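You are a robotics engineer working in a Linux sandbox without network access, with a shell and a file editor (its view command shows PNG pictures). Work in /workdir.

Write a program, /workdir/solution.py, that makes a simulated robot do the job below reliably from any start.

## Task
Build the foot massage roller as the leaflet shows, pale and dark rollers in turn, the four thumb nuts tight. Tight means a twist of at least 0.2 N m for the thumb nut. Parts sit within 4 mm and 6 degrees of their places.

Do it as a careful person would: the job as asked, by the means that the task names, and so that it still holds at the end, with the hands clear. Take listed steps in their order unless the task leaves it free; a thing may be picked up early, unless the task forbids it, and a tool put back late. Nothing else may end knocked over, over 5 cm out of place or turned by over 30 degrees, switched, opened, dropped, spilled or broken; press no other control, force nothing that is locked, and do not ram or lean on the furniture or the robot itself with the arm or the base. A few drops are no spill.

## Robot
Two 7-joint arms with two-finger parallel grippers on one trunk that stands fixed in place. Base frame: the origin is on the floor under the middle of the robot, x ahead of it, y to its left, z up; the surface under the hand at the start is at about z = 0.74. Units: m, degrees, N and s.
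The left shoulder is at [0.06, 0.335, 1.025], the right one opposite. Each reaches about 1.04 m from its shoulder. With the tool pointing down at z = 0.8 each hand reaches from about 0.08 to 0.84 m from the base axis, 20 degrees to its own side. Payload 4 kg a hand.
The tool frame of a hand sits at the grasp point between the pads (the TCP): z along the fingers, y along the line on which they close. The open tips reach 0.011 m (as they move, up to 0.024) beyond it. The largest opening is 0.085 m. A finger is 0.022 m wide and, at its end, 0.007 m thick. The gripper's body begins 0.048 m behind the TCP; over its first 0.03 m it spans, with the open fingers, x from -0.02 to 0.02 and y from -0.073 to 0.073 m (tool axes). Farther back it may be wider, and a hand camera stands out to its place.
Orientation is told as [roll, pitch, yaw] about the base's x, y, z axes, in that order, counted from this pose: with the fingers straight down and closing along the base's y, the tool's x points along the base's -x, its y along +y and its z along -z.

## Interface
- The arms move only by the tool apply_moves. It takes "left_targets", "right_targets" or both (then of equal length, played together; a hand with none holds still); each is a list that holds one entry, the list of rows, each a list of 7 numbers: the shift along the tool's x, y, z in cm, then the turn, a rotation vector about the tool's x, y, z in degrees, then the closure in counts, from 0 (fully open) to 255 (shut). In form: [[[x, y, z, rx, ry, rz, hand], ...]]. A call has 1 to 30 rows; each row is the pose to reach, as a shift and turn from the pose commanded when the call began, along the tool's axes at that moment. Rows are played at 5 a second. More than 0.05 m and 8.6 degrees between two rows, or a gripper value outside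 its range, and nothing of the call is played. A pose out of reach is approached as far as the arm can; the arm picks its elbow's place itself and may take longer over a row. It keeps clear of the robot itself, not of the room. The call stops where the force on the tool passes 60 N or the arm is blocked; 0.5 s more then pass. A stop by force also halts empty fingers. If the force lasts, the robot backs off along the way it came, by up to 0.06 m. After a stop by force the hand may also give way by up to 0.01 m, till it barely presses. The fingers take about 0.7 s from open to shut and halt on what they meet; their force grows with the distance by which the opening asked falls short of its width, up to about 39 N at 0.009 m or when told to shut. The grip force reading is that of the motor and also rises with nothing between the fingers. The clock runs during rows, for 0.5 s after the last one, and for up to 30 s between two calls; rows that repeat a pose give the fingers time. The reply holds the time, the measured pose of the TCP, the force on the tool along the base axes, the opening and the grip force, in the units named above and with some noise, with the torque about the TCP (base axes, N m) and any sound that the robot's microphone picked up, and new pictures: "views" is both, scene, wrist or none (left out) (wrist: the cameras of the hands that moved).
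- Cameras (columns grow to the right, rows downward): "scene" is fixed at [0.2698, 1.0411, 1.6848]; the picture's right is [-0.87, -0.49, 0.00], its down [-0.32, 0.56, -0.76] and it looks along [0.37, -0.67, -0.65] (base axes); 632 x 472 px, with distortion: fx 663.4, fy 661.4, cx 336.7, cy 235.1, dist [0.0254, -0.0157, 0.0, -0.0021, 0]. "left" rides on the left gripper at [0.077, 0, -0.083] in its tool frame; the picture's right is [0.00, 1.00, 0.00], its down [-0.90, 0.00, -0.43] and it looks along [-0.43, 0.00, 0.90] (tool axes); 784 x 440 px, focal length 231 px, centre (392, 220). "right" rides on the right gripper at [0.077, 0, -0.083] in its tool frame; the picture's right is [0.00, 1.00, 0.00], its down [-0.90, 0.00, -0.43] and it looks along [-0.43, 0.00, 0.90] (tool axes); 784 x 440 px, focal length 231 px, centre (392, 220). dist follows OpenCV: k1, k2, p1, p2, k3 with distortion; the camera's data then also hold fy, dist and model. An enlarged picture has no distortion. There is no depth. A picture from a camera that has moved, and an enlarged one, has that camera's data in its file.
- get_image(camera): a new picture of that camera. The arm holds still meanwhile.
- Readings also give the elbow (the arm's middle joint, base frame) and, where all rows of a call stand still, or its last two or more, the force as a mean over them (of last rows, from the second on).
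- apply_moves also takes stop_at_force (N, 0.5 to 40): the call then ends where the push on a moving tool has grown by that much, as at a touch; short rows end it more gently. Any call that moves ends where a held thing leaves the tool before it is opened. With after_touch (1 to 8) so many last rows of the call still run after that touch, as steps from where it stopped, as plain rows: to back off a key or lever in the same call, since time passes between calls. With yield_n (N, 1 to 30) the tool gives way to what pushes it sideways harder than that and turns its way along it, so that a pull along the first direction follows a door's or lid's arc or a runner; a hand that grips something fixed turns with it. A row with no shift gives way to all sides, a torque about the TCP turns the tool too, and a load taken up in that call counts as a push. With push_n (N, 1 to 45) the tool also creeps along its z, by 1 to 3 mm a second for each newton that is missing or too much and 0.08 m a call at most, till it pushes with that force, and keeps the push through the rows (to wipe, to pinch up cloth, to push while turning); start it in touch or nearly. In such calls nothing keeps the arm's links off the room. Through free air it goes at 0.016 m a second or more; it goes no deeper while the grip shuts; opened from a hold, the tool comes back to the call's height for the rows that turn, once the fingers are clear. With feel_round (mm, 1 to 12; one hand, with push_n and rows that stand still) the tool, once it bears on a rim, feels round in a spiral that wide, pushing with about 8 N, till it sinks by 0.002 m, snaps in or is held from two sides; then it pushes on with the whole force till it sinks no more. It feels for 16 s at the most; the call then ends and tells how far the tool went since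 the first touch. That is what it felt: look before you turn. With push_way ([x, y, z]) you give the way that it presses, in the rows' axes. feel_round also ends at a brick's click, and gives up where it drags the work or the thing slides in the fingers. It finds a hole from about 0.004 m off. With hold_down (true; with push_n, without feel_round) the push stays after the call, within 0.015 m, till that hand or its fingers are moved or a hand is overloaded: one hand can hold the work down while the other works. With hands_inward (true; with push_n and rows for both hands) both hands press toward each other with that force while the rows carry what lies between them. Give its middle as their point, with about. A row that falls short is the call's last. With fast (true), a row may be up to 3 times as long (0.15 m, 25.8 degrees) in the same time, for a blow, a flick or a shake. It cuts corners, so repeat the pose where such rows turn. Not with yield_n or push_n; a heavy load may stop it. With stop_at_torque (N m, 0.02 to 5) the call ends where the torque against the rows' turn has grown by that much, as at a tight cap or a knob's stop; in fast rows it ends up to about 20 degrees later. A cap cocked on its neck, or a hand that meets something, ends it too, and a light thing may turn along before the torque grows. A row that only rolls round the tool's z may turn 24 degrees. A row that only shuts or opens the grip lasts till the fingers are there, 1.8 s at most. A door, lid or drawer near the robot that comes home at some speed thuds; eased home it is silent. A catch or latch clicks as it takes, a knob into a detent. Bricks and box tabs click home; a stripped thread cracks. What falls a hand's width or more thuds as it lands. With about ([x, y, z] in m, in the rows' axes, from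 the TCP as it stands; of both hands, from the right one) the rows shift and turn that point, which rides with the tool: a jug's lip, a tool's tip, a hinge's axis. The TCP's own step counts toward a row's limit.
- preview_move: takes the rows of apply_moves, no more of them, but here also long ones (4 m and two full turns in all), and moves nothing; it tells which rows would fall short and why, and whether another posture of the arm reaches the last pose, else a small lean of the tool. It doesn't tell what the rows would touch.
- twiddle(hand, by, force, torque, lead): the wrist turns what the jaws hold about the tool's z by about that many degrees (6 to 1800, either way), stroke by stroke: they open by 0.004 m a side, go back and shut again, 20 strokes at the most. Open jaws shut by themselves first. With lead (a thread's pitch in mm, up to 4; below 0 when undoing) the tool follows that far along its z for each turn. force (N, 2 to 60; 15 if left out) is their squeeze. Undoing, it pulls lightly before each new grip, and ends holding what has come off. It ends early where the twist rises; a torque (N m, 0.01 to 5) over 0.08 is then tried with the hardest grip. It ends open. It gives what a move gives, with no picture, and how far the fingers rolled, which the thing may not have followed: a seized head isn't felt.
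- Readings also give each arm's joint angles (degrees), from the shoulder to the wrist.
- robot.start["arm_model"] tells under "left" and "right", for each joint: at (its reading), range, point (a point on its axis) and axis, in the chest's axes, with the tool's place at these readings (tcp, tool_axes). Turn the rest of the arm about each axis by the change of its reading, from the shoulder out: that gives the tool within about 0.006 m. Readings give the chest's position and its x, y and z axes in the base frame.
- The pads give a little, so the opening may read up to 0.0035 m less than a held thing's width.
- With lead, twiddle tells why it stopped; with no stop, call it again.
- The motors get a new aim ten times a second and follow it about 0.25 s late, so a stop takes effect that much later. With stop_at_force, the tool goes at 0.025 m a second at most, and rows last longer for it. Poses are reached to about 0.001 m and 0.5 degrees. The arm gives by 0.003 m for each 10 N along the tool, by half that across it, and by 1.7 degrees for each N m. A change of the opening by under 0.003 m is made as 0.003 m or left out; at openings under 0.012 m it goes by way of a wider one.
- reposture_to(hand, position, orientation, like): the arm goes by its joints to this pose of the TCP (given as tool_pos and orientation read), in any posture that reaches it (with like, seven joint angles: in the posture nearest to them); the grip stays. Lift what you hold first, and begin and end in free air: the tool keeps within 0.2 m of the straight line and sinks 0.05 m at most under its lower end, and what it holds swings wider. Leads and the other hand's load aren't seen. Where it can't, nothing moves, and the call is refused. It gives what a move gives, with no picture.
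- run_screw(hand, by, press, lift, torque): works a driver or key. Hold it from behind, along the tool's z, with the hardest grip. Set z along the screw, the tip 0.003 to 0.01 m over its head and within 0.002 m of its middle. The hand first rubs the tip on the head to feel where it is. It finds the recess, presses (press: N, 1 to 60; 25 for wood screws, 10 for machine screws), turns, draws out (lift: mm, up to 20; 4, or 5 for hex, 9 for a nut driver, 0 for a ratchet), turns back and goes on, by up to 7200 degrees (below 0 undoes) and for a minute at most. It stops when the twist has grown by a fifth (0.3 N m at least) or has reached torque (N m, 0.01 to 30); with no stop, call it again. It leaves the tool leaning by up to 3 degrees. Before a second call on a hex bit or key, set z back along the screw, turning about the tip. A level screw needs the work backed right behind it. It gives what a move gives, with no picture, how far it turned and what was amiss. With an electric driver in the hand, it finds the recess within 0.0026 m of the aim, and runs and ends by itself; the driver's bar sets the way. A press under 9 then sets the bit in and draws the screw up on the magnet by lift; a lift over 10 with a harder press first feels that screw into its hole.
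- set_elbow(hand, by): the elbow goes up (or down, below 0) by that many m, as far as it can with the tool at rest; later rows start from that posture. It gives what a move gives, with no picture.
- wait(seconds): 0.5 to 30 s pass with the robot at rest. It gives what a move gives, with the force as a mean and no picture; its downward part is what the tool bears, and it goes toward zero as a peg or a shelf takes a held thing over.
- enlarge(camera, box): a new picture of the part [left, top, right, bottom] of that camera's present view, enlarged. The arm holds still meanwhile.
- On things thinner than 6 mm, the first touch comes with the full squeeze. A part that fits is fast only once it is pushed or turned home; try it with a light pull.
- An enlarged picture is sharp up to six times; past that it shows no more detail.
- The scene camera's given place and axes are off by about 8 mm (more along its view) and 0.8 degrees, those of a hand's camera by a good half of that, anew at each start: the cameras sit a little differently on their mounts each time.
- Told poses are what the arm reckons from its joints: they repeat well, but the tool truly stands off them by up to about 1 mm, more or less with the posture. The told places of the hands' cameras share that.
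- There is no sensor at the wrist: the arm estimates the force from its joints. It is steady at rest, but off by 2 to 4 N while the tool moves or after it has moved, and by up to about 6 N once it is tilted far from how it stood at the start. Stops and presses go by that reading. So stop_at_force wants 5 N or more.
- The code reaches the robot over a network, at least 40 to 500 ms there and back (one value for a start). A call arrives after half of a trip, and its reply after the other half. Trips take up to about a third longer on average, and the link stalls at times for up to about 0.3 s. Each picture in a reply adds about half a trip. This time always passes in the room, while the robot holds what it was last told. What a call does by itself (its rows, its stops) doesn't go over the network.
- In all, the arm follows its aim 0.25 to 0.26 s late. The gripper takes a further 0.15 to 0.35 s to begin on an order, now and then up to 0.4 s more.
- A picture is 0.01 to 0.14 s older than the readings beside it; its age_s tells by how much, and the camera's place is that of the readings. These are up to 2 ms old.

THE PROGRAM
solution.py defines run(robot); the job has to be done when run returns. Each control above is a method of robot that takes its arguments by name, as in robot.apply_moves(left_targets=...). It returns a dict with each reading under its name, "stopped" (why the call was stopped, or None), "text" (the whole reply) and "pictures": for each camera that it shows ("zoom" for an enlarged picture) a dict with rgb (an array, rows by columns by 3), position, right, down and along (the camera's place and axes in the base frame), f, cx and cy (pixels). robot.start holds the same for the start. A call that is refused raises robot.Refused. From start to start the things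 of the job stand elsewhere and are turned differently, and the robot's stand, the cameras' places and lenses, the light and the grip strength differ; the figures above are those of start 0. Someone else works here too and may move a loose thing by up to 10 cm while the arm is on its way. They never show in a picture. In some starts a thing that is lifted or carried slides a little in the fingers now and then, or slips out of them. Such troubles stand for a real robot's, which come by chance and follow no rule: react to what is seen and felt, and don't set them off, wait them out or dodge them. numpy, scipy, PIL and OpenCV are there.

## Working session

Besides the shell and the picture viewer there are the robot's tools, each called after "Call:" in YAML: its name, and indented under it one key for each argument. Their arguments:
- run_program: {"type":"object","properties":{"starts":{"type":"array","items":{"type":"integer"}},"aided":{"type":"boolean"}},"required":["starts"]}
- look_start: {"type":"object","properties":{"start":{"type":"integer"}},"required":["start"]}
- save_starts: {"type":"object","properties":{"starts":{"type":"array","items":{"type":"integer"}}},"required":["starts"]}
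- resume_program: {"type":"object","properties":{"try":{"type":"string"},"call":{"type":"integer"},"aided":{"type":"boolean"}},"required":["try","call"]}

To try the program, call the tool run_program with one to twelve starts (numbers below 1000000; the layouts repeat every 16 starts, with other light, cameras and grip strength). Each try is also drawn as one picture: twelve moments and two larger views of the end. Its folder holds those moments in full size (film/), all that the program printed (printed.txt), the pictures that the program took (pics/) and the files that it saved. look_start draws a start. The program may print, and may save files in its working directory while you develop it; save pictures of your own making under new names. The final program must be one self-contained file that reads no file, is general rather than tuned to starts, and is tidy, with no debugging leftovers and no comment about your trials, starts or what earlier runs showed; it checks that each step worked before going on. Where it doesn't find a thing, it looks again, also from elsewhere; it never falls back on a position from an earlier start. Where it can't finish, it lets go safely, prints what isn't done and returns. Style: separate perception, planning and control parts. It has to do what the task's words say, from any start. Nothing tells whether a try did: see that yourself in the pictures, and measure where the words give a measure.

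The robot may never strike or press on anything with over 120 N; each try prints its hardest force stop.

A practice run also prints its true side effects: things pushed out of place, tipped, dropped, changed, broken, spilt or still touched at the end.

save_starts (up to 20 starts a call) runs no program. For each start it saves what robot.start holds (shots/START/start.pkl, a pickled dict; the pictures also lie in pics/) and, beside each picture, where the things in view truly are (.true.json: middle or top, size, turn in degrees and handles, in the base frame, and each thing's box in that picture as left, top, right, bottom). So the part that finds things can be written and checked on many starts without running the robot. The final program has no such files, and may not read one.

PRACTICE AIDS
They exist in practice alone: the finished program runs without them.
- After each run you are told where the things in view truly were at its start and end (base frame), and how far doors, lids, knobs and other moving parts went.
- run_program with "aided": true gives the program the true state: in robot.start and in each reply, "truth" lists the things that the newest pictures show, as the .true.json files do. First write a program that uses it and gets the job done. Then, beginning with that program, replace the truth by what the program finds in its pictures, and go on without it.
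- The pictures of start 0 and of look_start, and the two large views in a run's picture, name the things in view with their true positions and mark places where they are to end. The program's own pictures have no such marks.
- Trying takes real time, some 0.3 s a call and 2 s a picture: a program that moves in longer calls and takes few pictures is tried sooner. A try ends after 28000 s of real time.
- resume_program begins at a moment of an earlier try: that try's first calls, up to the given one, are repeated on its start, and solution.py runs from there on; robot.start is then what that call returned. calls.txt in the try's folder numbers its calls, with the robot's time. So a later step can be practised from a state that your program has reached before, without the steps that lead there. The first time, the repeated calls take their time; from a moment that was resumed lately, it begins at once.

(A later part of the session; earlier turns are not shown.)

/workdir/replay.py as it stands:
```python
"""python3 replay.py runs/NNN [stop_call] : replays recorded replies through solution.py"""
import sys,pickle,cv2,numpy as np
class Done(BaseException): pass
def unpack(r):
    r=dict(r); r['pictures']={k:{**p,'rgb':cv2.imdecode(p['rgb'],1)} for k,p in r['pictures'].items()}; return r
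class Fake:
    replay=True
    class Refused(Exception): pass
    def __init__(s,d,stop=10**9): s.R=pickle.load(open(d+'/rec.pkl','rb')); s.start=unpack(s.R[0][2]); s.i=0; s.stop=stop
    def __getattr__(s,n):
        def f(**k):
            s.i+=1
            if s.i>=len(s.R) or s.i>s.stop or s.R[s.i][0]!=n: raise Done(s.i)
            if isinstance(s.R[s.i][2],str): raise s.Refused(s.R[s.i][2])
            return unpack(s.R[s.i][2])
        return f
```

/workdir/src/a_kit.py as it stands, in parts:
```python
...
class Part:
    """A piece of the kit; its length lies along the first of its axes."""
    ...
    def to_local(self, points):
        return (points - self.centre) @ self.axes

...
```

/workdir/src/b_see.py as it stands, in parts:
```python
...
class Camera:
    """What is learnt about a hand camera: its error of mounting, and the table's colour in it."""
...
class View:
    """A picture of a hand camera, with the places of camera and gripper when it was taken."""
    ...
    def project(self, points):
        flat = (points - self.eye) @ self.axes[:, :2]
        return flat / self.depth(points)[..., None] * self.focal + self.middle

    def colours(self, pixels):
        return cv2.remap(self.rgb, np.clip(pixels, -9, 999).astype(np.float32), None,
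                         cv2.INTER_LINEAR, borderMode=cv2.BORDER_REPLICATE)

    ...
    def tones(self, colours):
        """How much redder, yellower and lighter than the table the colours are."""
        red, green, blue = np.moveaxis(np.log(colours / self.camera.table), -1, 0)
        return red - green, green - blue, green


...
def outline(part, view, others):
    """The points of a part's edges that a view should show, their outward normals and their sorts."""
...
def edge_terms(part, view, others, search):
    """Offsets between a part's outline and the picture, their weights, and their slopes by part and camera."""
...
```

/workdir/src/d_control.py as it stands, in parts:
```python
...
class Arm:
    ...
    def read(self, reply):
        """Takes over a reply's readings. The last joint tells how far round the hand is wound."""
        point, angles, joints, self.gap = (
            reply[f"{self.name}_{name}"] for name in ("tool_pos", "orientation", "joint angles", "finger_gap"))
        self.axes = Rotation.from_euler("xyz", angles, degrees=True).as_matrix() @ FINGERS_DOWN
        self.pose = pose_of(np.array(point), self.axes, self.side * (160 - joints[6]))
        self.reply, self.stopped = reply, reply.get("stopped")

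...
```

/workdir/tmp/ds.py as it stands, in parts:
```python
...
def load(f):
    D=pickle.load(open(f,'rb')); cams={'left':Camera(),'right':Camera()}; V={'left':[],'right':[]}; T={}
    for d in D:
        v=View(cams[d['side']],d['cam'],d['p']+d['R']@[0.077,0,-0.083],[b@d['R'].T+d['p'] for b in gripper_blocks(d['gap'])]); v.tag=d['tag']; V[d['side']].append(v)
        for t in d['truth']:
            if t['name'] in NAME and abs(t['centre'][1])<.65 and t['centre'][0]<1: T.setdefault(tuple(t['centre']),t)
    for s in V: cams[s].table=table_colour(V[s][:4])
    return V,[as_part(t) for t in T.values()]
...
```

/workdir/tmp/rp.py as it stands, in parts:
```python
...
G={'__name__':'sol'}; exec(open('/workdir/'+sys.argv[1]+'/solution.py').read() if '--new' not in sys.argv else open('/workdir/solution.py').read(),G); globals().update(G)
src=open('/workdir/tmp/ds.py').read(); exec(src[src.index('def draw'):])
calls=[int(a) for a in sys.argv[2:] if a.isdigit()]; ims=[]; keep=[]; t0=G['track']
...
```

View /workdir/tmp/o.png

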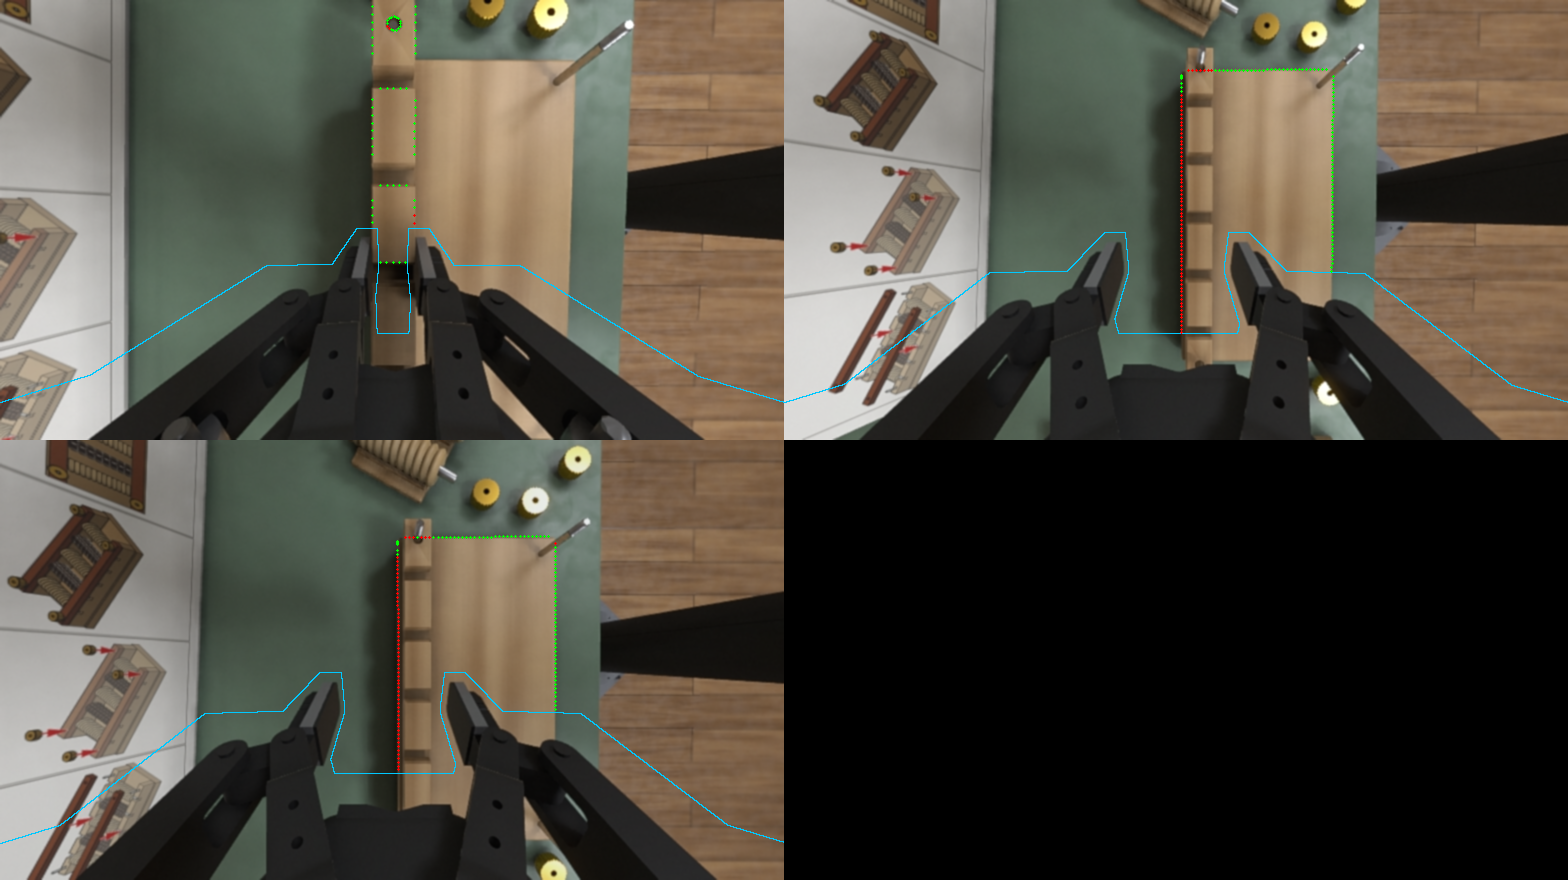

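```bash
cd /workdir && python3 tmp/rp.py runs/011_start123 97 99 106 2>&1 | grep '^#' >/dev/null; cat >> tmp/ds.py <<'E'
def kept():
    out=[]
    for n,a,b,vs,oth,d,s,T in pickle.load(open('/workdir/tmp/keep.pkl','rb')):
        V=[]
        for x in vs:
            v=View.__new__(View); v.__dict__.update(x); c=Camera(); c.__dict__.update(x['camera']); v.camera=c; V.append(v)
        out.append((n,Part(**a),Part(**b),V,[Part(**o) for o in oth],d,s,T))
    return out
E
cat > tmp/t6.py <<'E'
exec(open('/workdir/tmp/ds.py').read())
K=kept(); ims=[]
for n,was,q,V,oth,d,s,T in K:
    v=V[0]
    if q.kind=='base':
        P,N,S=outline(q,v,oth); m=(N@q.axes)[:,1]>.7; px=v.project(P[m]); print('shadow tones',np.median(np.array(v.tones(v.colours((px+[-3,0])[None])[0])),1),np.median(np.array(v.tones(v.colours((px+[2,0])[None])[0])),1)); continue
    p=q if n==97 else was
    P,N,S=outline(p,v,oth); o,w,_,_=edge_terms(p,v,oth,.001); L=p.to_local(P); N=N@p.axes; print(n,v.camera.error*1000)
    for sd in(-1,1): m=(S==0)&(N[:,1]*sd>.5); print(' side',sd,*[f'{a*1000:.0f}:{b:.1f}' for a,b in list(zip(L[m,0],o[m]))[::2]])
    for x in np.unique((L[S==3,0]*1000).round()): m=(S==3)&((L[:,0]*1000).round()==x); print(' notch',x,o[m])
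    print(' hole',o[S==2])
    ims.append(cv2.resize(v.rgb[0:300,330:460].clip(0,255).astype(np.uint8),None,fx=3,fy=3,interpolation=cv2.INTER_CUBIC)[...,::-1])
cv2.imwrite('tmp/o.png',np.hstack(ims))
E
python3 tmp/t6.py
```

```text
97 [ 0.18  9.69 -4.32  0.03  1.27 -0.47]
 side -1 26:-0.2 34:-0.1 61:0.0 69:-0.0 77:0.1 85:0.1 113:-0.1 120:-0.1 128:0.1 136:0.1
 side 1 26:-0.3 34:-0.2 61:0.1 69:0.0 77:0.0 85:0.1 113:0.1 120:-0.0 128:0.0 136:0.1
 notch 5.0 [ 1.25 -2.85 -2.56 -2.5  -2.72]
 notch 45.0 [-1.23 -1.   -1.25 -1.25 -1.35]
 notch 95.0 [0.16 0.17 0.16 0.14 0.08]
 hole [-0.98 -0.99 -1.11 -1.11 -0.87 -0.57 -0.21 -0.04  0.08 -0.05 -0.31 -0.65 -0.91 -1.1  -1.12 -0.96]Traceback (most recent call last):
  File "/workdir/tmp/t6.py", line 6, in <module>
    P,N,S=outline(q,v,oth); m=(N@q.axes)[:,1]>.7; px=v.project(P[m]); print('shadow tones',np.median(np.array(v.tones(v.colours((px+[-3,0])[None])[0])),1),np.median(np.array(v.tones(v.colours((px+[2,0])[None])[0])),1)); continue
                                                                                                                      ~~~~~~~~~^^^^^^^^^^^^^^^^^^^
  File "<string>", line 184, in colours
cv2.error: OpenCV(4.12.0) /io/opencv/modules/imgproc/src/imgwarp.cpp:1703: error: (-215:Assertion failed) !_map1.empty() in function 'remap'
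```

View /workdir/tmp/o.png

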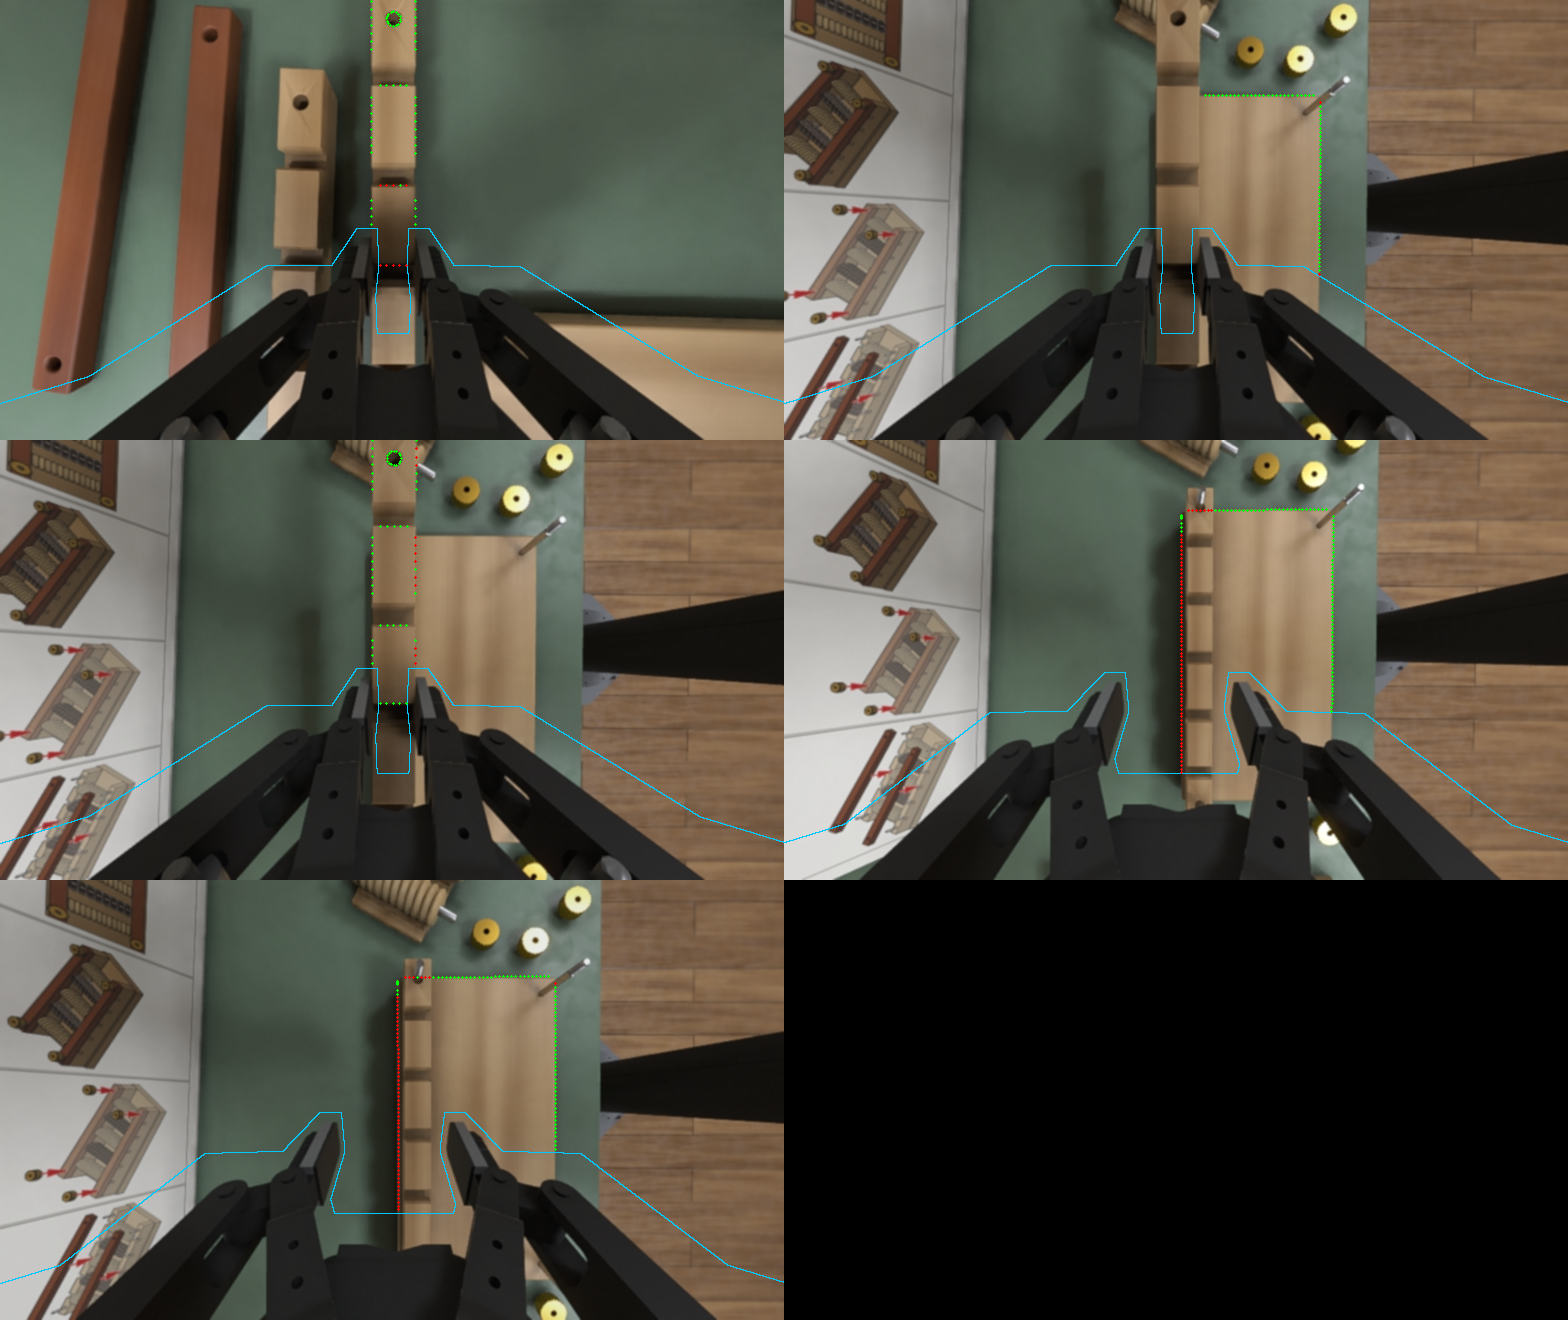

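```bash
cd /workdir && cat build.sh && wc -l src/*.py && cat src/a_kit.py
```

```text
#!/bin/bash
cd /workdir; cat src/a_kit.py src/b_see.py src/c_plan.py src/d_control.py src/e_job.py > solution.py
[ "$1" = dev ] && cat src/z_dev.py >> solution.py
python3 -c "import ast;ast.parse(open('solution.py').read())"; python3 -m pyflakes solution.py 2>/dev/null; wc -l solution.py
  129 src/a_kit.py
  390 src/b_see.py
  306 src/c_plan.py
  148 src/d_control.py
  400 src/e_job.py
   60 src/z_dev.py
 1433 total
"""Builds the foot massage roller with two arms and their hand cameras.

Lengths are in metres, angles in degrees, places in the robot's base frame.
"""
from contextlib import suppress
from dataclasses import dataclass, replace
from functools import cache
from itertools import product

import cv2
import numpy as np
from scipy.spatial.transform import Rotation

# --------------------------------------------------------------------------------------
# The kit and the gripper
# --------------------------------------------------------------------------------------

X, Y, UP = np.eye(3)
TABLE = 0.74
FEET = 0.002
STUD_X, STUD_Y, STUD_TIP = 0.128, 0.060, 0.810
NOTCHES = (-0.10, -0.05, 0.0, 0.05, 0.10)
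KIT = {"base": 1, "bar": 2, "rail": 2, "pale": 3, "dark": 2, "nut": 4}
HALF = {
    "base": np.array([0.145, 0.075, 0.008]),
    "bar": np.array([0.145, 0.011, 0.015]),
    "rail": np.array([0.145, 0.011, 0.006]),
    "pale": np.array([0.047, 0.014, 0.014]),
    "dark": np.array([0.047, 0.014, 0.014]),
    "nut": np.array([0.013, 0.013, 0.007]),
    "stud": np.array([0.003, 0.003, 0.026]),
    "cradle": np.array([0.040, 0.025, 0.006]),
}
BEAMS, ROLLERS = ("bar", "rail"), ("pale", "dark")
CRADLE_LIFT = 0.008


def unit(vectors):
    return vectors / np.linalg.norm(vectors, axis=-1, keepdims=True)


def dot(a, b):
    return (a * b).sum(-1)


def spin(yaw):
    return Rotation.from_euler("z", yaw, degrees=True).as_matrix()


def wrap(angle, period=360.0):
    return (angle + period / 2) % period - period / 2


@dataclass(eq=False)
class Part:
    """A piece of the kit; its length lies along the first of its axes."""

    kind: str
    centre: np.ndarray
    axes: np.ndarray

    @property
    def half(self):
        return HALF[self.kind]

    @property
    def yaw(self):
        return np.degrees(np.arctan2(self.axes[1, 0], self.axes[0, 0]))

    @property
    def tilt(self):
        return np.degrees(np.arccos(np.clip(self.axes[2, 2], -1, 1)))

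    def to_world(self, points):
        return np.asarray(points) @ self.axes.T + self.centre

    def to_local(self, points):
        return (points - self.centre) @ self.axes

    @property
    def top(self):
        return self.centre[2] + np.abs(self.axes[2]) @ self.half

    @property
    def foot(self):
        return 2 * self.centre[2] - self.top

    def rim(self):
        """Points round the part's footprint."""
        corners = np.array([[1, 1, 0], [-1, 1, 0], [-1, -1, 0], [1, -1, 0]]) * self.half
        return self.to_world(np.linspace(corners, np.roll(corners, 1, 0), int(self.half[0] / 0.01) + 2).reshape(-1, 3))

    def distance(self, points):
        """How far points lie from the part's footprint as seen from above; below 0 inside it."""
        flat = np.abs((points - self.centre) @ spin(self.yaw))[..., :2]
        if self.kind == "nut":
            return np.linalg.norm(flat, axis=-1) - self.half[0]
        beyond = flat - self.half[:2]
        return np.linalg.norm(np.maximum(beyond, 0), axis=-1) + np.minimum(beyond.max(-1), 0)

    def spacing(self, other):
        return min(self.distance(other.rim()).min(), other.distance(self.rim()).min())

    def overlaps(self, other):
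        """Whether two parts would take up the same room."""
        spine = self.to_world(np.outer(np.linspace(-0.8, 0.8, 25), self.half[0] * X))
        return other.distance(spine).min() < 0.003 and min(self.top, other.top) - max(self.foot, other.foot) > 0.007


def lying(kind, x, y, yaw, lift=0.0):
    """A part that lies level on the table, or that much above it."""
    foot = TABLE + lift + (FEET if kind == "base" else 0.0)
    return Part(kind, np.array([x, y, foot + HALF[kind][2]]), spin(yaw))


def fingertip(gap):
    """How far the fingers reach beyond the TCP at an opening."""
    return np.interp(gap, [0.03, 0.06, 0.085], [0.024, 0.020, 0.011])


def gripper_blocks(gap):
    """The gripper as convex blocks: each is two faces (half x, least y, most y, z) in tool axes."""
    inner, tip = gap / 2, fingertip(gap)
    pad = (0.011, inner, inner + 0.007, tip), (0.011, inner, inner + 0.014, tip - 0.0375)
    knuckle = (0.014, inner, inner + 0.014, tip - 0.0375), (0.020, inner - 0.002, inner + 0.033, tip - 0.046)
    link = knuckle[1], (0.020, 0.008, 0.068, -0.070)
    palm = (0.020, 0.0, 0.040, -0.050), (0.0375, 0.0, 0.073, -0.085)
    return [np.array([[sx * half, sy * y, z] for half, *ys, z in faces for sx in (-1, 1) for y in ys])
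            for faces in (pad, knuckle, link, palm) for sy in (-1, 1)]
```

```bash
cd /workdir && cat src/b_see.py
```

```text
# --------------------------------------------------------------------------------------
# Perception
# --------------------------------------------------------------------------------------

CONTOUR, RIM, HOLE, NOTCH = range(4)
LYING = np.array([0.01, 0.01, 1e-5, 1e-5, 1e-5, 0.1])
ANYHOW = np.array([0.01, 0.01, 0.01, 1e-5, 0.1, 0.1])
RESTING = np.array([0.001, 0.001, 1e-5, 1e-5, 1e-5, 0.005])
SEATED = np.array([0.003, 0.003, 0.003, 1e-5, 0.03, 0.03])
LEAST_SUPPORT = {"base": 0.6, "bar": 0.55, "rail": 0.55, "pale": 0.35, "dark": 0.45, "nut": 0.55}
MOUNT_DOUBT = np.array([0.004, 0.004, 0.008, 0.008, 0.008, 0.008])


class Camera:
    """What is learnt about a hand camera: its error of mounting, and the table's colour in it."""

    def __init__(self):
        self.error = np.zeros(6)
        self.margin = 0.007
        self.table = None


class View:
    """A picture of a hand camera, with the places of camera and gripper when it was taken."""

    def __init__(self, camera, picture, eye, gripper):
        self.camera, self.told_eye, self.gripper = camera, eye, gripper
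        self.told_axes = Rotation.from_matrix(
            np.column_stack([picture[name] for name in ("right", "down", "along")])).as_matrix()
        self.rgb = cv2.GaussianBlur(picture["rgb"].astype(np.float32), (0, 0), 0.7) + 4
        self.focal, self.middle = picture["f"], np.array([picture["cx"], picture["cy"]]) - 0.5
        self.correct()

    def correct(self):
        """Takes over the camera's error of mounting, and marks what the gripper hides."""
        error = self.camera.error
        self.eye = self.told_eye + self.told_axes @ error[:3]
        self.axes = self.told_axes @ Rotation.from_rotvec(error[3:]).as_matrix()
        self.unhidden = np.ones(self.rgb.shape[:2], np.float32)
        around = self.camera.margin * np.array(list(product((-1, 1), (-1, 1), [0]))) @ self.axes.T
        for block in self.gripper:
            corners = self.project((block[:, None] + around).reshape(-1, 3))
            cv2.fillConvexPoly(self.unhidden, cv2.convexHull(corners.astype(np.int32)), 0)

    def depth(self, points):
        return np.maximum((points - self.eye) @ self.axes[:, 2], 1e-3)

    def project(self, points):
        flat = (points - self.eye) @ self.axes[:, :2]
        return flat / self.depth(points)[..., None] * self.focal + self.middle

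    def colours(self, pixels):
        return cv2.remap(self.rgb, np.clip(pixels, -9, 999).astype(np.float32), None,
                         cv2.INTER_LINEAR, borderMode=cv2.BORDER_REPLICATE)

    def shows(self, pixels):
        return cv2.remap(self.unhidden, np.clip(pixels, -9, 999).astype(np.float32), None,
                         cv2.INTER_NEAREST) > 0

    def tones(self, colours):
        """How much redder, yellower and lighter than the table the colours are."""
        red, green, blue = np.moveaxis(np.log(colours / self.camera.table), -1, 0)
        return red - green, green - blue, green


def floor_plan(middle, half, cell, z):
    """A level grid of points."""
    xs, ys = (np.arange(m - h, m + h, cell) for m, h in zip(middle, half))
    return np.stack(np.broadcast_arrays(xs[:, None], ys[None], z), -1)


def table_colour(views):
    """The table's colour: the least red of the common colours in front of the robot."""
    grid = floor_plan((0.72, 0.0), (0.15, 0.5), 0.005, TABLE)
    colours = np.vstack([view.colours(view.project(grid))[view.shows(view.project(grid))] for view in views])
    redness = np.log(colours[:, 0] / colours[:, 1])
    return np.median(colours[redness < np.percentile(redness, 10) + 0.1], 0)


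def ramp(values, zero, one):
    return np.clip((values - zero) / (one - zero), 0, 1)


def likeness(kind, red, yellow, light):
    """How well tones suit a kind of thing, from 0 to 1."""
    if kind == "table":
        return ramp(red, 0.24, 0.16) * ramp(yellow, 0.3, 0.2) * ramp(light, -1.3, -1.1)
    if kind == "rail":
        return ramp(red, 0.47, 0.56) * ramp(yellow, 0.6, 0.45)
    if kind == "dark":
        return ramp(red, 0.20, 0.30) * ramp(light, -0.3, -0.5) * ramp(yellow, 0.2, 0.1)
    if kind == "nut":
        return np.maximum(ramp(yellow, 0.35, 0.5), ramp(light, 0.55, 0.7) * ramp(yellow, 0.0, 0.1))
    return ramp(red, 0.18, 0.27) * ramp(red, 0.60, 0.50) * ramp(yellow, 0.55, 0.4) * ramp(yellow, -0.05, 0.03)


def edge(points, tangent, face, other_face, radius, sort):
    """Rows that tell a rounded edge: the core's points, their tangent and the two faces that meet there."""
    columns = np.broadcast_arrays(points, tangent, face, other_face)
    return np.hstack([*columns, np.tile([radius, sort], (len(columns[0]), 1))])


def line(middle, way, half):
    return middle + np.outer(np.linspace(-half, half, max(int(half / 0.002), 4) + 2)[1:-1], way)


def ring(axis, count=24):
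    """Radial and tangent directions round an axis."""
    angles = np.arange(count)[:, None] * 2 * np.pi / count
    radial = np.cos(angles) * np.roll(axis, 1) + np.sin(angles) * np.roll(axis, 2)
    return radial, np.cross(axis, radial)


def box_edges(half, radius):
    core = half - radius
    return [edge(line(core * (s * np.roll(way, 1) + t * np.roll(way, 2)), way, core @ way),
                 way, s * np.roll(way, 1), t * np.roll(way, 2), radius, CONTOUR)
            for way, s, t in product(np.eye(3), (-1, 1), (-1, 1))]


def hole_edge(middle, radius):
    radial, tangent = ring(UP, 16)
    return edge(middle + radius * radial, tangent, UP, -radial, 0.0, HOLE)


def notch_edges(top):
    edges = []
    for notch, s in product(NOTCHES, (-1, 1)):
        chamfer = unit(UP - s * X)
        edges += [edge(line(top + (notch + s * 0.0064) * X, Y, 0.010), Y, UP, chamfer, 0.0, NOTCH),
                  edge(line(top + (notch + s * 0.0047) * X - 0.0017 * UP, Y, 0.010), Y, chamfer, -s * X, 0.0, NOTCH)]
    return edges


@cache
def edge_model(kind):
    """All edges of a kind of part that can show in a picture, in its own axes."""
    half = HALF[kind]
    top = half[2] * UP
    if kind == "base":
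        edges = box_edges(half + [0.0001, 0.0002, 0.0], 0.003)
    elif kind in ROLLERS:
        radial, tangent = ring(X, 48)
        edges = [edge(s * 0.0438 * X + 0.0105 * radial, tangent, radial, s * X, 0.0035, CONTOUR) for s in (-1, 1)]
        edges += [edge(line(0, X, 0.043), X, UP, s * Y, 0.013, RIM) for s in (-1, 1)]
    elif kind == "nut":
        radial, tangent = ring(UP, 32)
        edges = [edge(top - 0.0005 * UP + 0.0126 * radial, tangent, UP, radial, 0.0, RIM), hole_edge(top, 0.0025)]
    elif kind == "stud":
        radial, tangent = ring(UP, 16)
        edges = [edge(top - 0.001 * UP + 0.002 * radial, tangent, UP, radial, 0.001, CONTOUR)]
        edges += [edge(line(top - 0.005 * UP, UP, 0.004), UP, UP, way, half[0], RIM) for way in (X, -X, Y, -Y)]
    elif kind == "rail":
        edges = box_edges(half - [0.0006, 0.0003, 0.0001], 0.0015)
    else:
        box = np.vstack(box_edges(half - [0.0003, 0.0, 0.0], 0.0005))
        edges = [box[(np.abs(box[:, :1] - NOTCHES).min(1) > 0.009) | (box[:, 2] < 0)], *notch_edges(top)]
    if kind in BEAMS:
        edges += [hole_edge(top + s * STUD_X * X - 0.0008 * UP, 0.0035) for s in (-1, 1)]
    return np.vstack(edges)


def behind(points, eye, part, others):
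    """Which points of a part the others hide from the eye, or nearly."""
    hidden = np.zeros(len(points), bool)
    for other in (other for other in others if other is not part):
        start = other.to_local(eye)
        ray = other.to_local(points) - start + 1e-12
        ends = (np.array([-1, 1])[:, None, None] * (other.half + [0.002, 0.002, 0.0]) - start) / ray
        enters, leaves = ends.min(0).max(1), ends.max(0).min(1)
        hidden |= (enters < leaves) & (enters < 0.99) & (leaves > 0)
    return hidden


def outline(part, view, others):
    """The points of a part's edges that a view should show, their outward normals and their sorts."""
    model = edge_model(part.kind)
    points, tangent, face, other_face = np.split(model[:, :12], 4, axis=1)
    radius, sort = model[:, 12:].T
    sight = part.to_local(view.eye) - points
    two_sided = (sort == RIM) | (sort == HOLE)
    normals = unit(np.cross(tangent, sight))
    normals *= np.sign(dot(normals, other_face + face * ~two_sided[:, None]))[:, None]
    shown = np.where(two_sided, dot(face, sight) > 0, (dot(face, sight) > 0) != (dot(other_face, sight) > 0))
    points = part.to_world(points + normals * radius[:, None])
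    shown &= view.shows(view.project(points)[None])[0] & (dot(unit(points - view.eye), view.axes[:, 2]) > 0.45)
    shown[shown] = ~behind(points[shown], view.eye, part, others)
    return points[shown], normals[shown] @ part.axes.T, sort[shown]


def find_edges(view, kind, pixels, across, sorts, span):
    """Searches across an outline for the edge in the picture: its offset in pixels, and a weight for it."""
    steps = np.arange(-np.ceil(span) - 3, np.ceil(span) + 3.1, 0.5)
    places = pixels[:, None] + across[:, None] * steps[:, None]
    sideways = 1.5 * across[:, None, ::-1] * [1, -1]
    profile = sum(view.colours(places + side * sideways) for side in (-1, 0, 1)) / 3
    inside, outside = profile[:, :-10], profile[:, 10:]
    slope = cv2.GaussianBlur(profile[:, 6:-4] - profile[:, 4:-6], (7, 1), 1.2)
    slope /= np.linalg.norm(profile.mean(1), axis=1)[:, None, None]
    backdrop = unit(outside)
    lighter = dot(slope, backdrop)
    hue = np.linalg.norm(slope - lighter[..., None] * backdrop, axis=2)
    on_table = likeness("table", *view.tones(outside)) > 0.5
    if kind == "base":
        strength = hue * on_table
    else:
        strength = np.where((sorts >= HOLE)[:, None], -0.4 * lighter, np.hypot(hue, 0.25 * lighter))
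    if kind != "stud":
        strength *= (likeness("table", *view.tones(inside)) < 0.5) | (view.tones(inside)[2] > 0.55)
    strength *= view.shows(places[:, :-10]) & view.shows(places[:, 10:])
    before, here, after = strength[:, :-2], strength[:, 1:-1], strength[:, 2:]
    peaks = here * ((here >= before) & (here >= after) & (before > 0) & (after > 0))
    best = np.argmax(peaks * np.exp(-0.7 * (steps[6:-6] / span) ** 2), 1)
    before, here, after, peak, clear = (a[np.arange(len(best)), best] for a in (before, here, after, peaks, on_table[:, 1:-1]))
    offset = steps[6:-6][best] + 0.25 * np.clip((after - before) / (2 * here - before - after + 1e-9), -1, 1)
    return offset, ramp(peak, 0.008, 0.025) * np.where(clear | (sorts >= HOLE), 1.0, 0.5)


def edge_terms(part, view, others, search):
    """Offsets between a part's outline and the picture, their weights, and their slopes by part and camera."""
    points, normals, sorts = outline(part, view, others)
    if len(points) < 4:
        return np.zeros(0), np.zeros(0), np.zeros((0, 6)), np.zeros((0, 6))
    pixels, scale = view.project(points), view.focal / view.depth(points)
    across = unit(normals @ view.axes[:, :2])
    span = np.clip(search * np.median(scale), 2.0, 24.0)
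    offsets, weights = find_edges(view, part.kind, pixels, across, sorts, span)
    weights /= 1 + (offsets / max(span / 3, 0.6)) ** 2
    slopes = np.column_stack([across, -dot(across, pixels - view.middle) / view.focal]) @ view.axes.T * scale[:, None]
    by_part = np.hstack([slopes @ part.axes, np.cross(points - part.centre, slopes) @ part.axes])
    by_camera = -np.hstack([slopes @ view.axes, np.cross(points - view.eye, slopes) @ view.axes])
    return offsets, weights, by_part, by_camera


def fit(parts, views, others=(), doubt=LYING, search=0.008, calibrate=False):
    """Shifts and turns parts, within the doubt on each of their axes, until their outlines lie on the views' edges.

    With calibrate, the error of the views' camera is found along with them.
    """
    camera = views[0].camera
    doubts = np.concatenate([MOUNT_DOUBT] + [doubt] * len(parts))
    gone = np.concatenate([camera.error * calibrate, np.zeros(6 * len(parts))])
    for share in (1, 1, 0.6, 0.4, 0.25, 0.15, 0.1, 0.0):
        normal, pull = np.diag(doubts ** -2.0), -gone / doubts ** 2
        for (index, part), view in product(enumerate(parts, 1), views):
            offsets, weights, by_part, by_camera = edge_terms(part, view, others, search * share)
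            slopes, columns = np.hstack([by_camera * calibrate, by_part]), np.r_[0:6, 6 * index:6 * index + 6]
            normal[np.ix_(columns, columns)] += slopes.T * weights @ slopes
            pull[columns] += slopes.T @ (weights * offsets)
        step = np.linalg.solve(normal, pull)
        gone += step
        for part, change in zip(parts, step[6:].reshape(-1, 6)):
            part.centre = part.to_world(change[:3])
            part.axes = part.axes @ Rotation.from_rotvec(change[3:]).as_matrix()
        if calibrate:
            camera.error = gone[:6].copy()
            for view in views:
                view.correct()


def support(part, views, others=()):
    """The share of a part's outline that the views bear out."""
    terms = [edge_terms(part, view, others, 0.0) for view in views]
    offsets, weights = (np.concatenate([term[i] for term in terms]) for i in (0, 1))
    return ((np.abs(offsets) < 1.2) & (weights > 0.1)).sum() / max(len(offsets), 12)


def top_view(kind, views, grid, cell):
    """How much each cell of a grid looks like a kind of part from all sides, and whether it was seen."""
    least, seen = np.ones(grid.shape[:2], np.float32), np.zeros(grid.shape[:2], bool)
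    for view in views:
        pixels = view.project(grid)
        shown = view.shows(pixels) & (unit(view.eye - grid)[..., 2] > 0.6)
        like = cv2.GaussianBlur(likeness(kind, *view.tones(view.colours(pixels))).astype(np.float32), (0, 0), 0.002 / cell)
        least = np.where(shown, np.minimum(least, like), least)
        seen |= shown
    return least * seen, seen


def ribbing(views, grid, cell):
    """The fine ups and downs of lightness on wood, from the view that looks most steeply on each cell."""
    best, steepest = np.zeros(grid.shape[:2], np.float32), np.zeros(grid.shape[:2])
    for view in views:
        pixels = view.project(grid)
        steep = unit(view.eye - grid)[..., 2] * view.shows(pixels)
        light = view.tones(view.colours(pixels))[2].astype(np.float32)
        ripple = np.clip(light - cv2.GaussianBlur(light, (0, 0), 0.003 / cell), -0.1, 0.1) * 10
        best, steepest = np.where(steep > steepest, ripple, best), np.maximum(steep, steepest)
    return best


def candidates(kind, views, middle, radius, lift):
    """Likely places of parts of a kind that lie at some height within a radius, best first."""
    length, width, height = HALF[kind]
    cell = 0.0015 if kind == "pale" else 0.002
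    z = lying(kind, 0, 0, 0, lift).centre[2] + height * (0.8 if kind in ROLLERS else 1.0)
    grid = floor_plan(middle, np.add(radius, length + 0.02), cell, z)
    like, seen = top_view(kind, views, grid, cell)
    layers = np.dstack([like, seen] + ([like * ribbing(views, grid, cell)] if kind == "pale" else [])).astype(np.float32)
    size, found = np.array(grid.shape[:2]) * cell / 2, []
    for yaw in [0] if kind == "nut" else range(-90, 90, 3 if length > 0.1 else 6):
        axes = spin(yaw)[:2, :2]
        local = floor_plan((0, 0), np.abs(axes.T) @ size, cell, 0.0)[..., :2]
        places = local @ axes.T + middle[:2]
        turned = cv2.remap(layers, ((places - grid[0, 0, :2]) / cell)[..., ::-1].astype(np.float32), None, cv2.INTER_LINEAR)

        def mean(layer, along, across, shift=(0, 0)):
            box = [2 * int(half / cell) + 1 for half in (across, along)]
            return np.roll(cv2.blur(layer, box), np.rint(np.divide(shift, cell)).astype(int), (0, 1))

        def share(*box):
            sums = mean(turned[..., :2], *box)
            return sums[..., 0] / (sums[..., 1] + 0.1)

        ends = 0.3 * sum(share(0.003, width, (s * (length + 0.006), 0)) for s in (-1, 1))
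        if kind == "pale":
            phase = local[..., :1] * 2 * np.pi * 6 / length - [0, np.pi / 2]
            waves = (turned[..., 2:] * np.cos(phase)).astype(np.float32)
            score = 2 * np.linalg.norm(mean(waves, length, width - 0.003), axis=2) * (1 - ends)
        else:
            sides = [share(length, 0.003, (0, s * (width + 0.006))) for s in (-1, 1)]
            score = share(length - 0.002, width - 0.002) - np.maximum(*sides) - ends
        score *= (np.abs(places - middle[:2]) < radius).all(2)
        peaks = (score == cv2.dilate(score, np.ones((15, 15)))) & (score > 0.2)
        found += [(value, *place, yaw) for value, place in zip(score[peaks], places[peaks])]
    kept = []
    for value, x, y, yaw in sorted(found, reverse=True):
        part = lying(kind, x, y, yaw, lift)
        if not any(part.overlaps(other) for other in kept):
            kept.append(part)
    return kept[:8]


def looks_right(part, views, others=()):
    """Whether a part's top has the colour of its kind, and a pale roller its ribs, in the view that shows it best."""
    length, width, height = part.half
    if part.kind == "nut":
        local = ring(UP)[0] * 0.007 + height * UP
    else:
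        local = np.vstack([line(0.9 * height * UP + s * 0.4 * width * Y, X, length) for s in (-1, 0, 1)])
        local = np.vstack([local + 0.0013 * step * X for step in (-1, 0, 1)])
    points = part.to_world(local)
    sights = [view.shows(view.project(points)[None])[0] & ~behind(points, view.eye, part, others) for view in views]
    view, shown = max(zip(views, sights), key=lambda pair: pair[1].sum() * unit(pair[0].eye - part.centre)[2])
    if shown.mean() < 0.2:
        return False
    tones = view.tones(view.colours(view.project(points[shown])[None])[0])
    if part.kind == "pale":
        waves = np.exp(2j * np.pi * local[shown, 0] * 6 / length)
        if abs(((tones[2] - tones[2].mean()) * waves).mean()) < 0.025:
            return False
    return likeness(part.kind, *tones).mean() > 0.5


def track(part, views, others, doubt=LYING, search=0.006):
    """Fits a part to the views if they show it near its place, and tells whether they do."""
    trial, others = replace(part), [other for other in others if other is not part]
    fit([trial], views, others, doubt, search)
    if support(trial, views, others) < LEAST_SUPPORT[part.kind] or not (
            part.kind == "base" or looks_right(trial, views, others)):
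        return False
    part.centre, part.axes = trial.centre, trial.axes
    return True


def discover(kind, views, middle, radius, known):
    """Yields the parts of a kind within a radius that are not among the things known so far."""
    levels = (CRADLE_LIFT, 0.0) if kind in ROLLERS else (0.0,)
    for lift in levels[:1] + (() if kind == "base" else (0.018, 0.038, 0.058)):
        for part in candidates(kind, views, middle, radius, lift):
            nearest = sorted(views, key=lambda view: np.linalg.norm(view.eye - part.centre))[:4]
            if any(part.overlaps(thing) for thing in known()):
                continue
            if not track(part, nearest, known(), LYING if kind == "base" else ANYHOW, 0.010):
                continue
            level = min((lying(kind, *part.centre[:2], part.yaw, lift) for lift in levels),
                        key=lambda lain: abs(lain.centre[2] - part.centre[2]))
            if abs(level.foot - part.foot) + abs(level.top - part.top) < 0.010 and track(level, nearest, known()):
                part = level
            if not any(part.overlaps(thing) for thing in known()):
                yield part


def bare_table(views, grid):
    """Which cells of a grid some view shows as bare table."""
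    pixels = [view.project(grid) for view in views]
    return np.any([view.shows(at) & (likeness("table", *view.tones(view.colours(at))) > 0.5)
                   & (view.tones(view.colours(at))[0] < 0.1) for view, at in zip(views, pixels)], 0)
```

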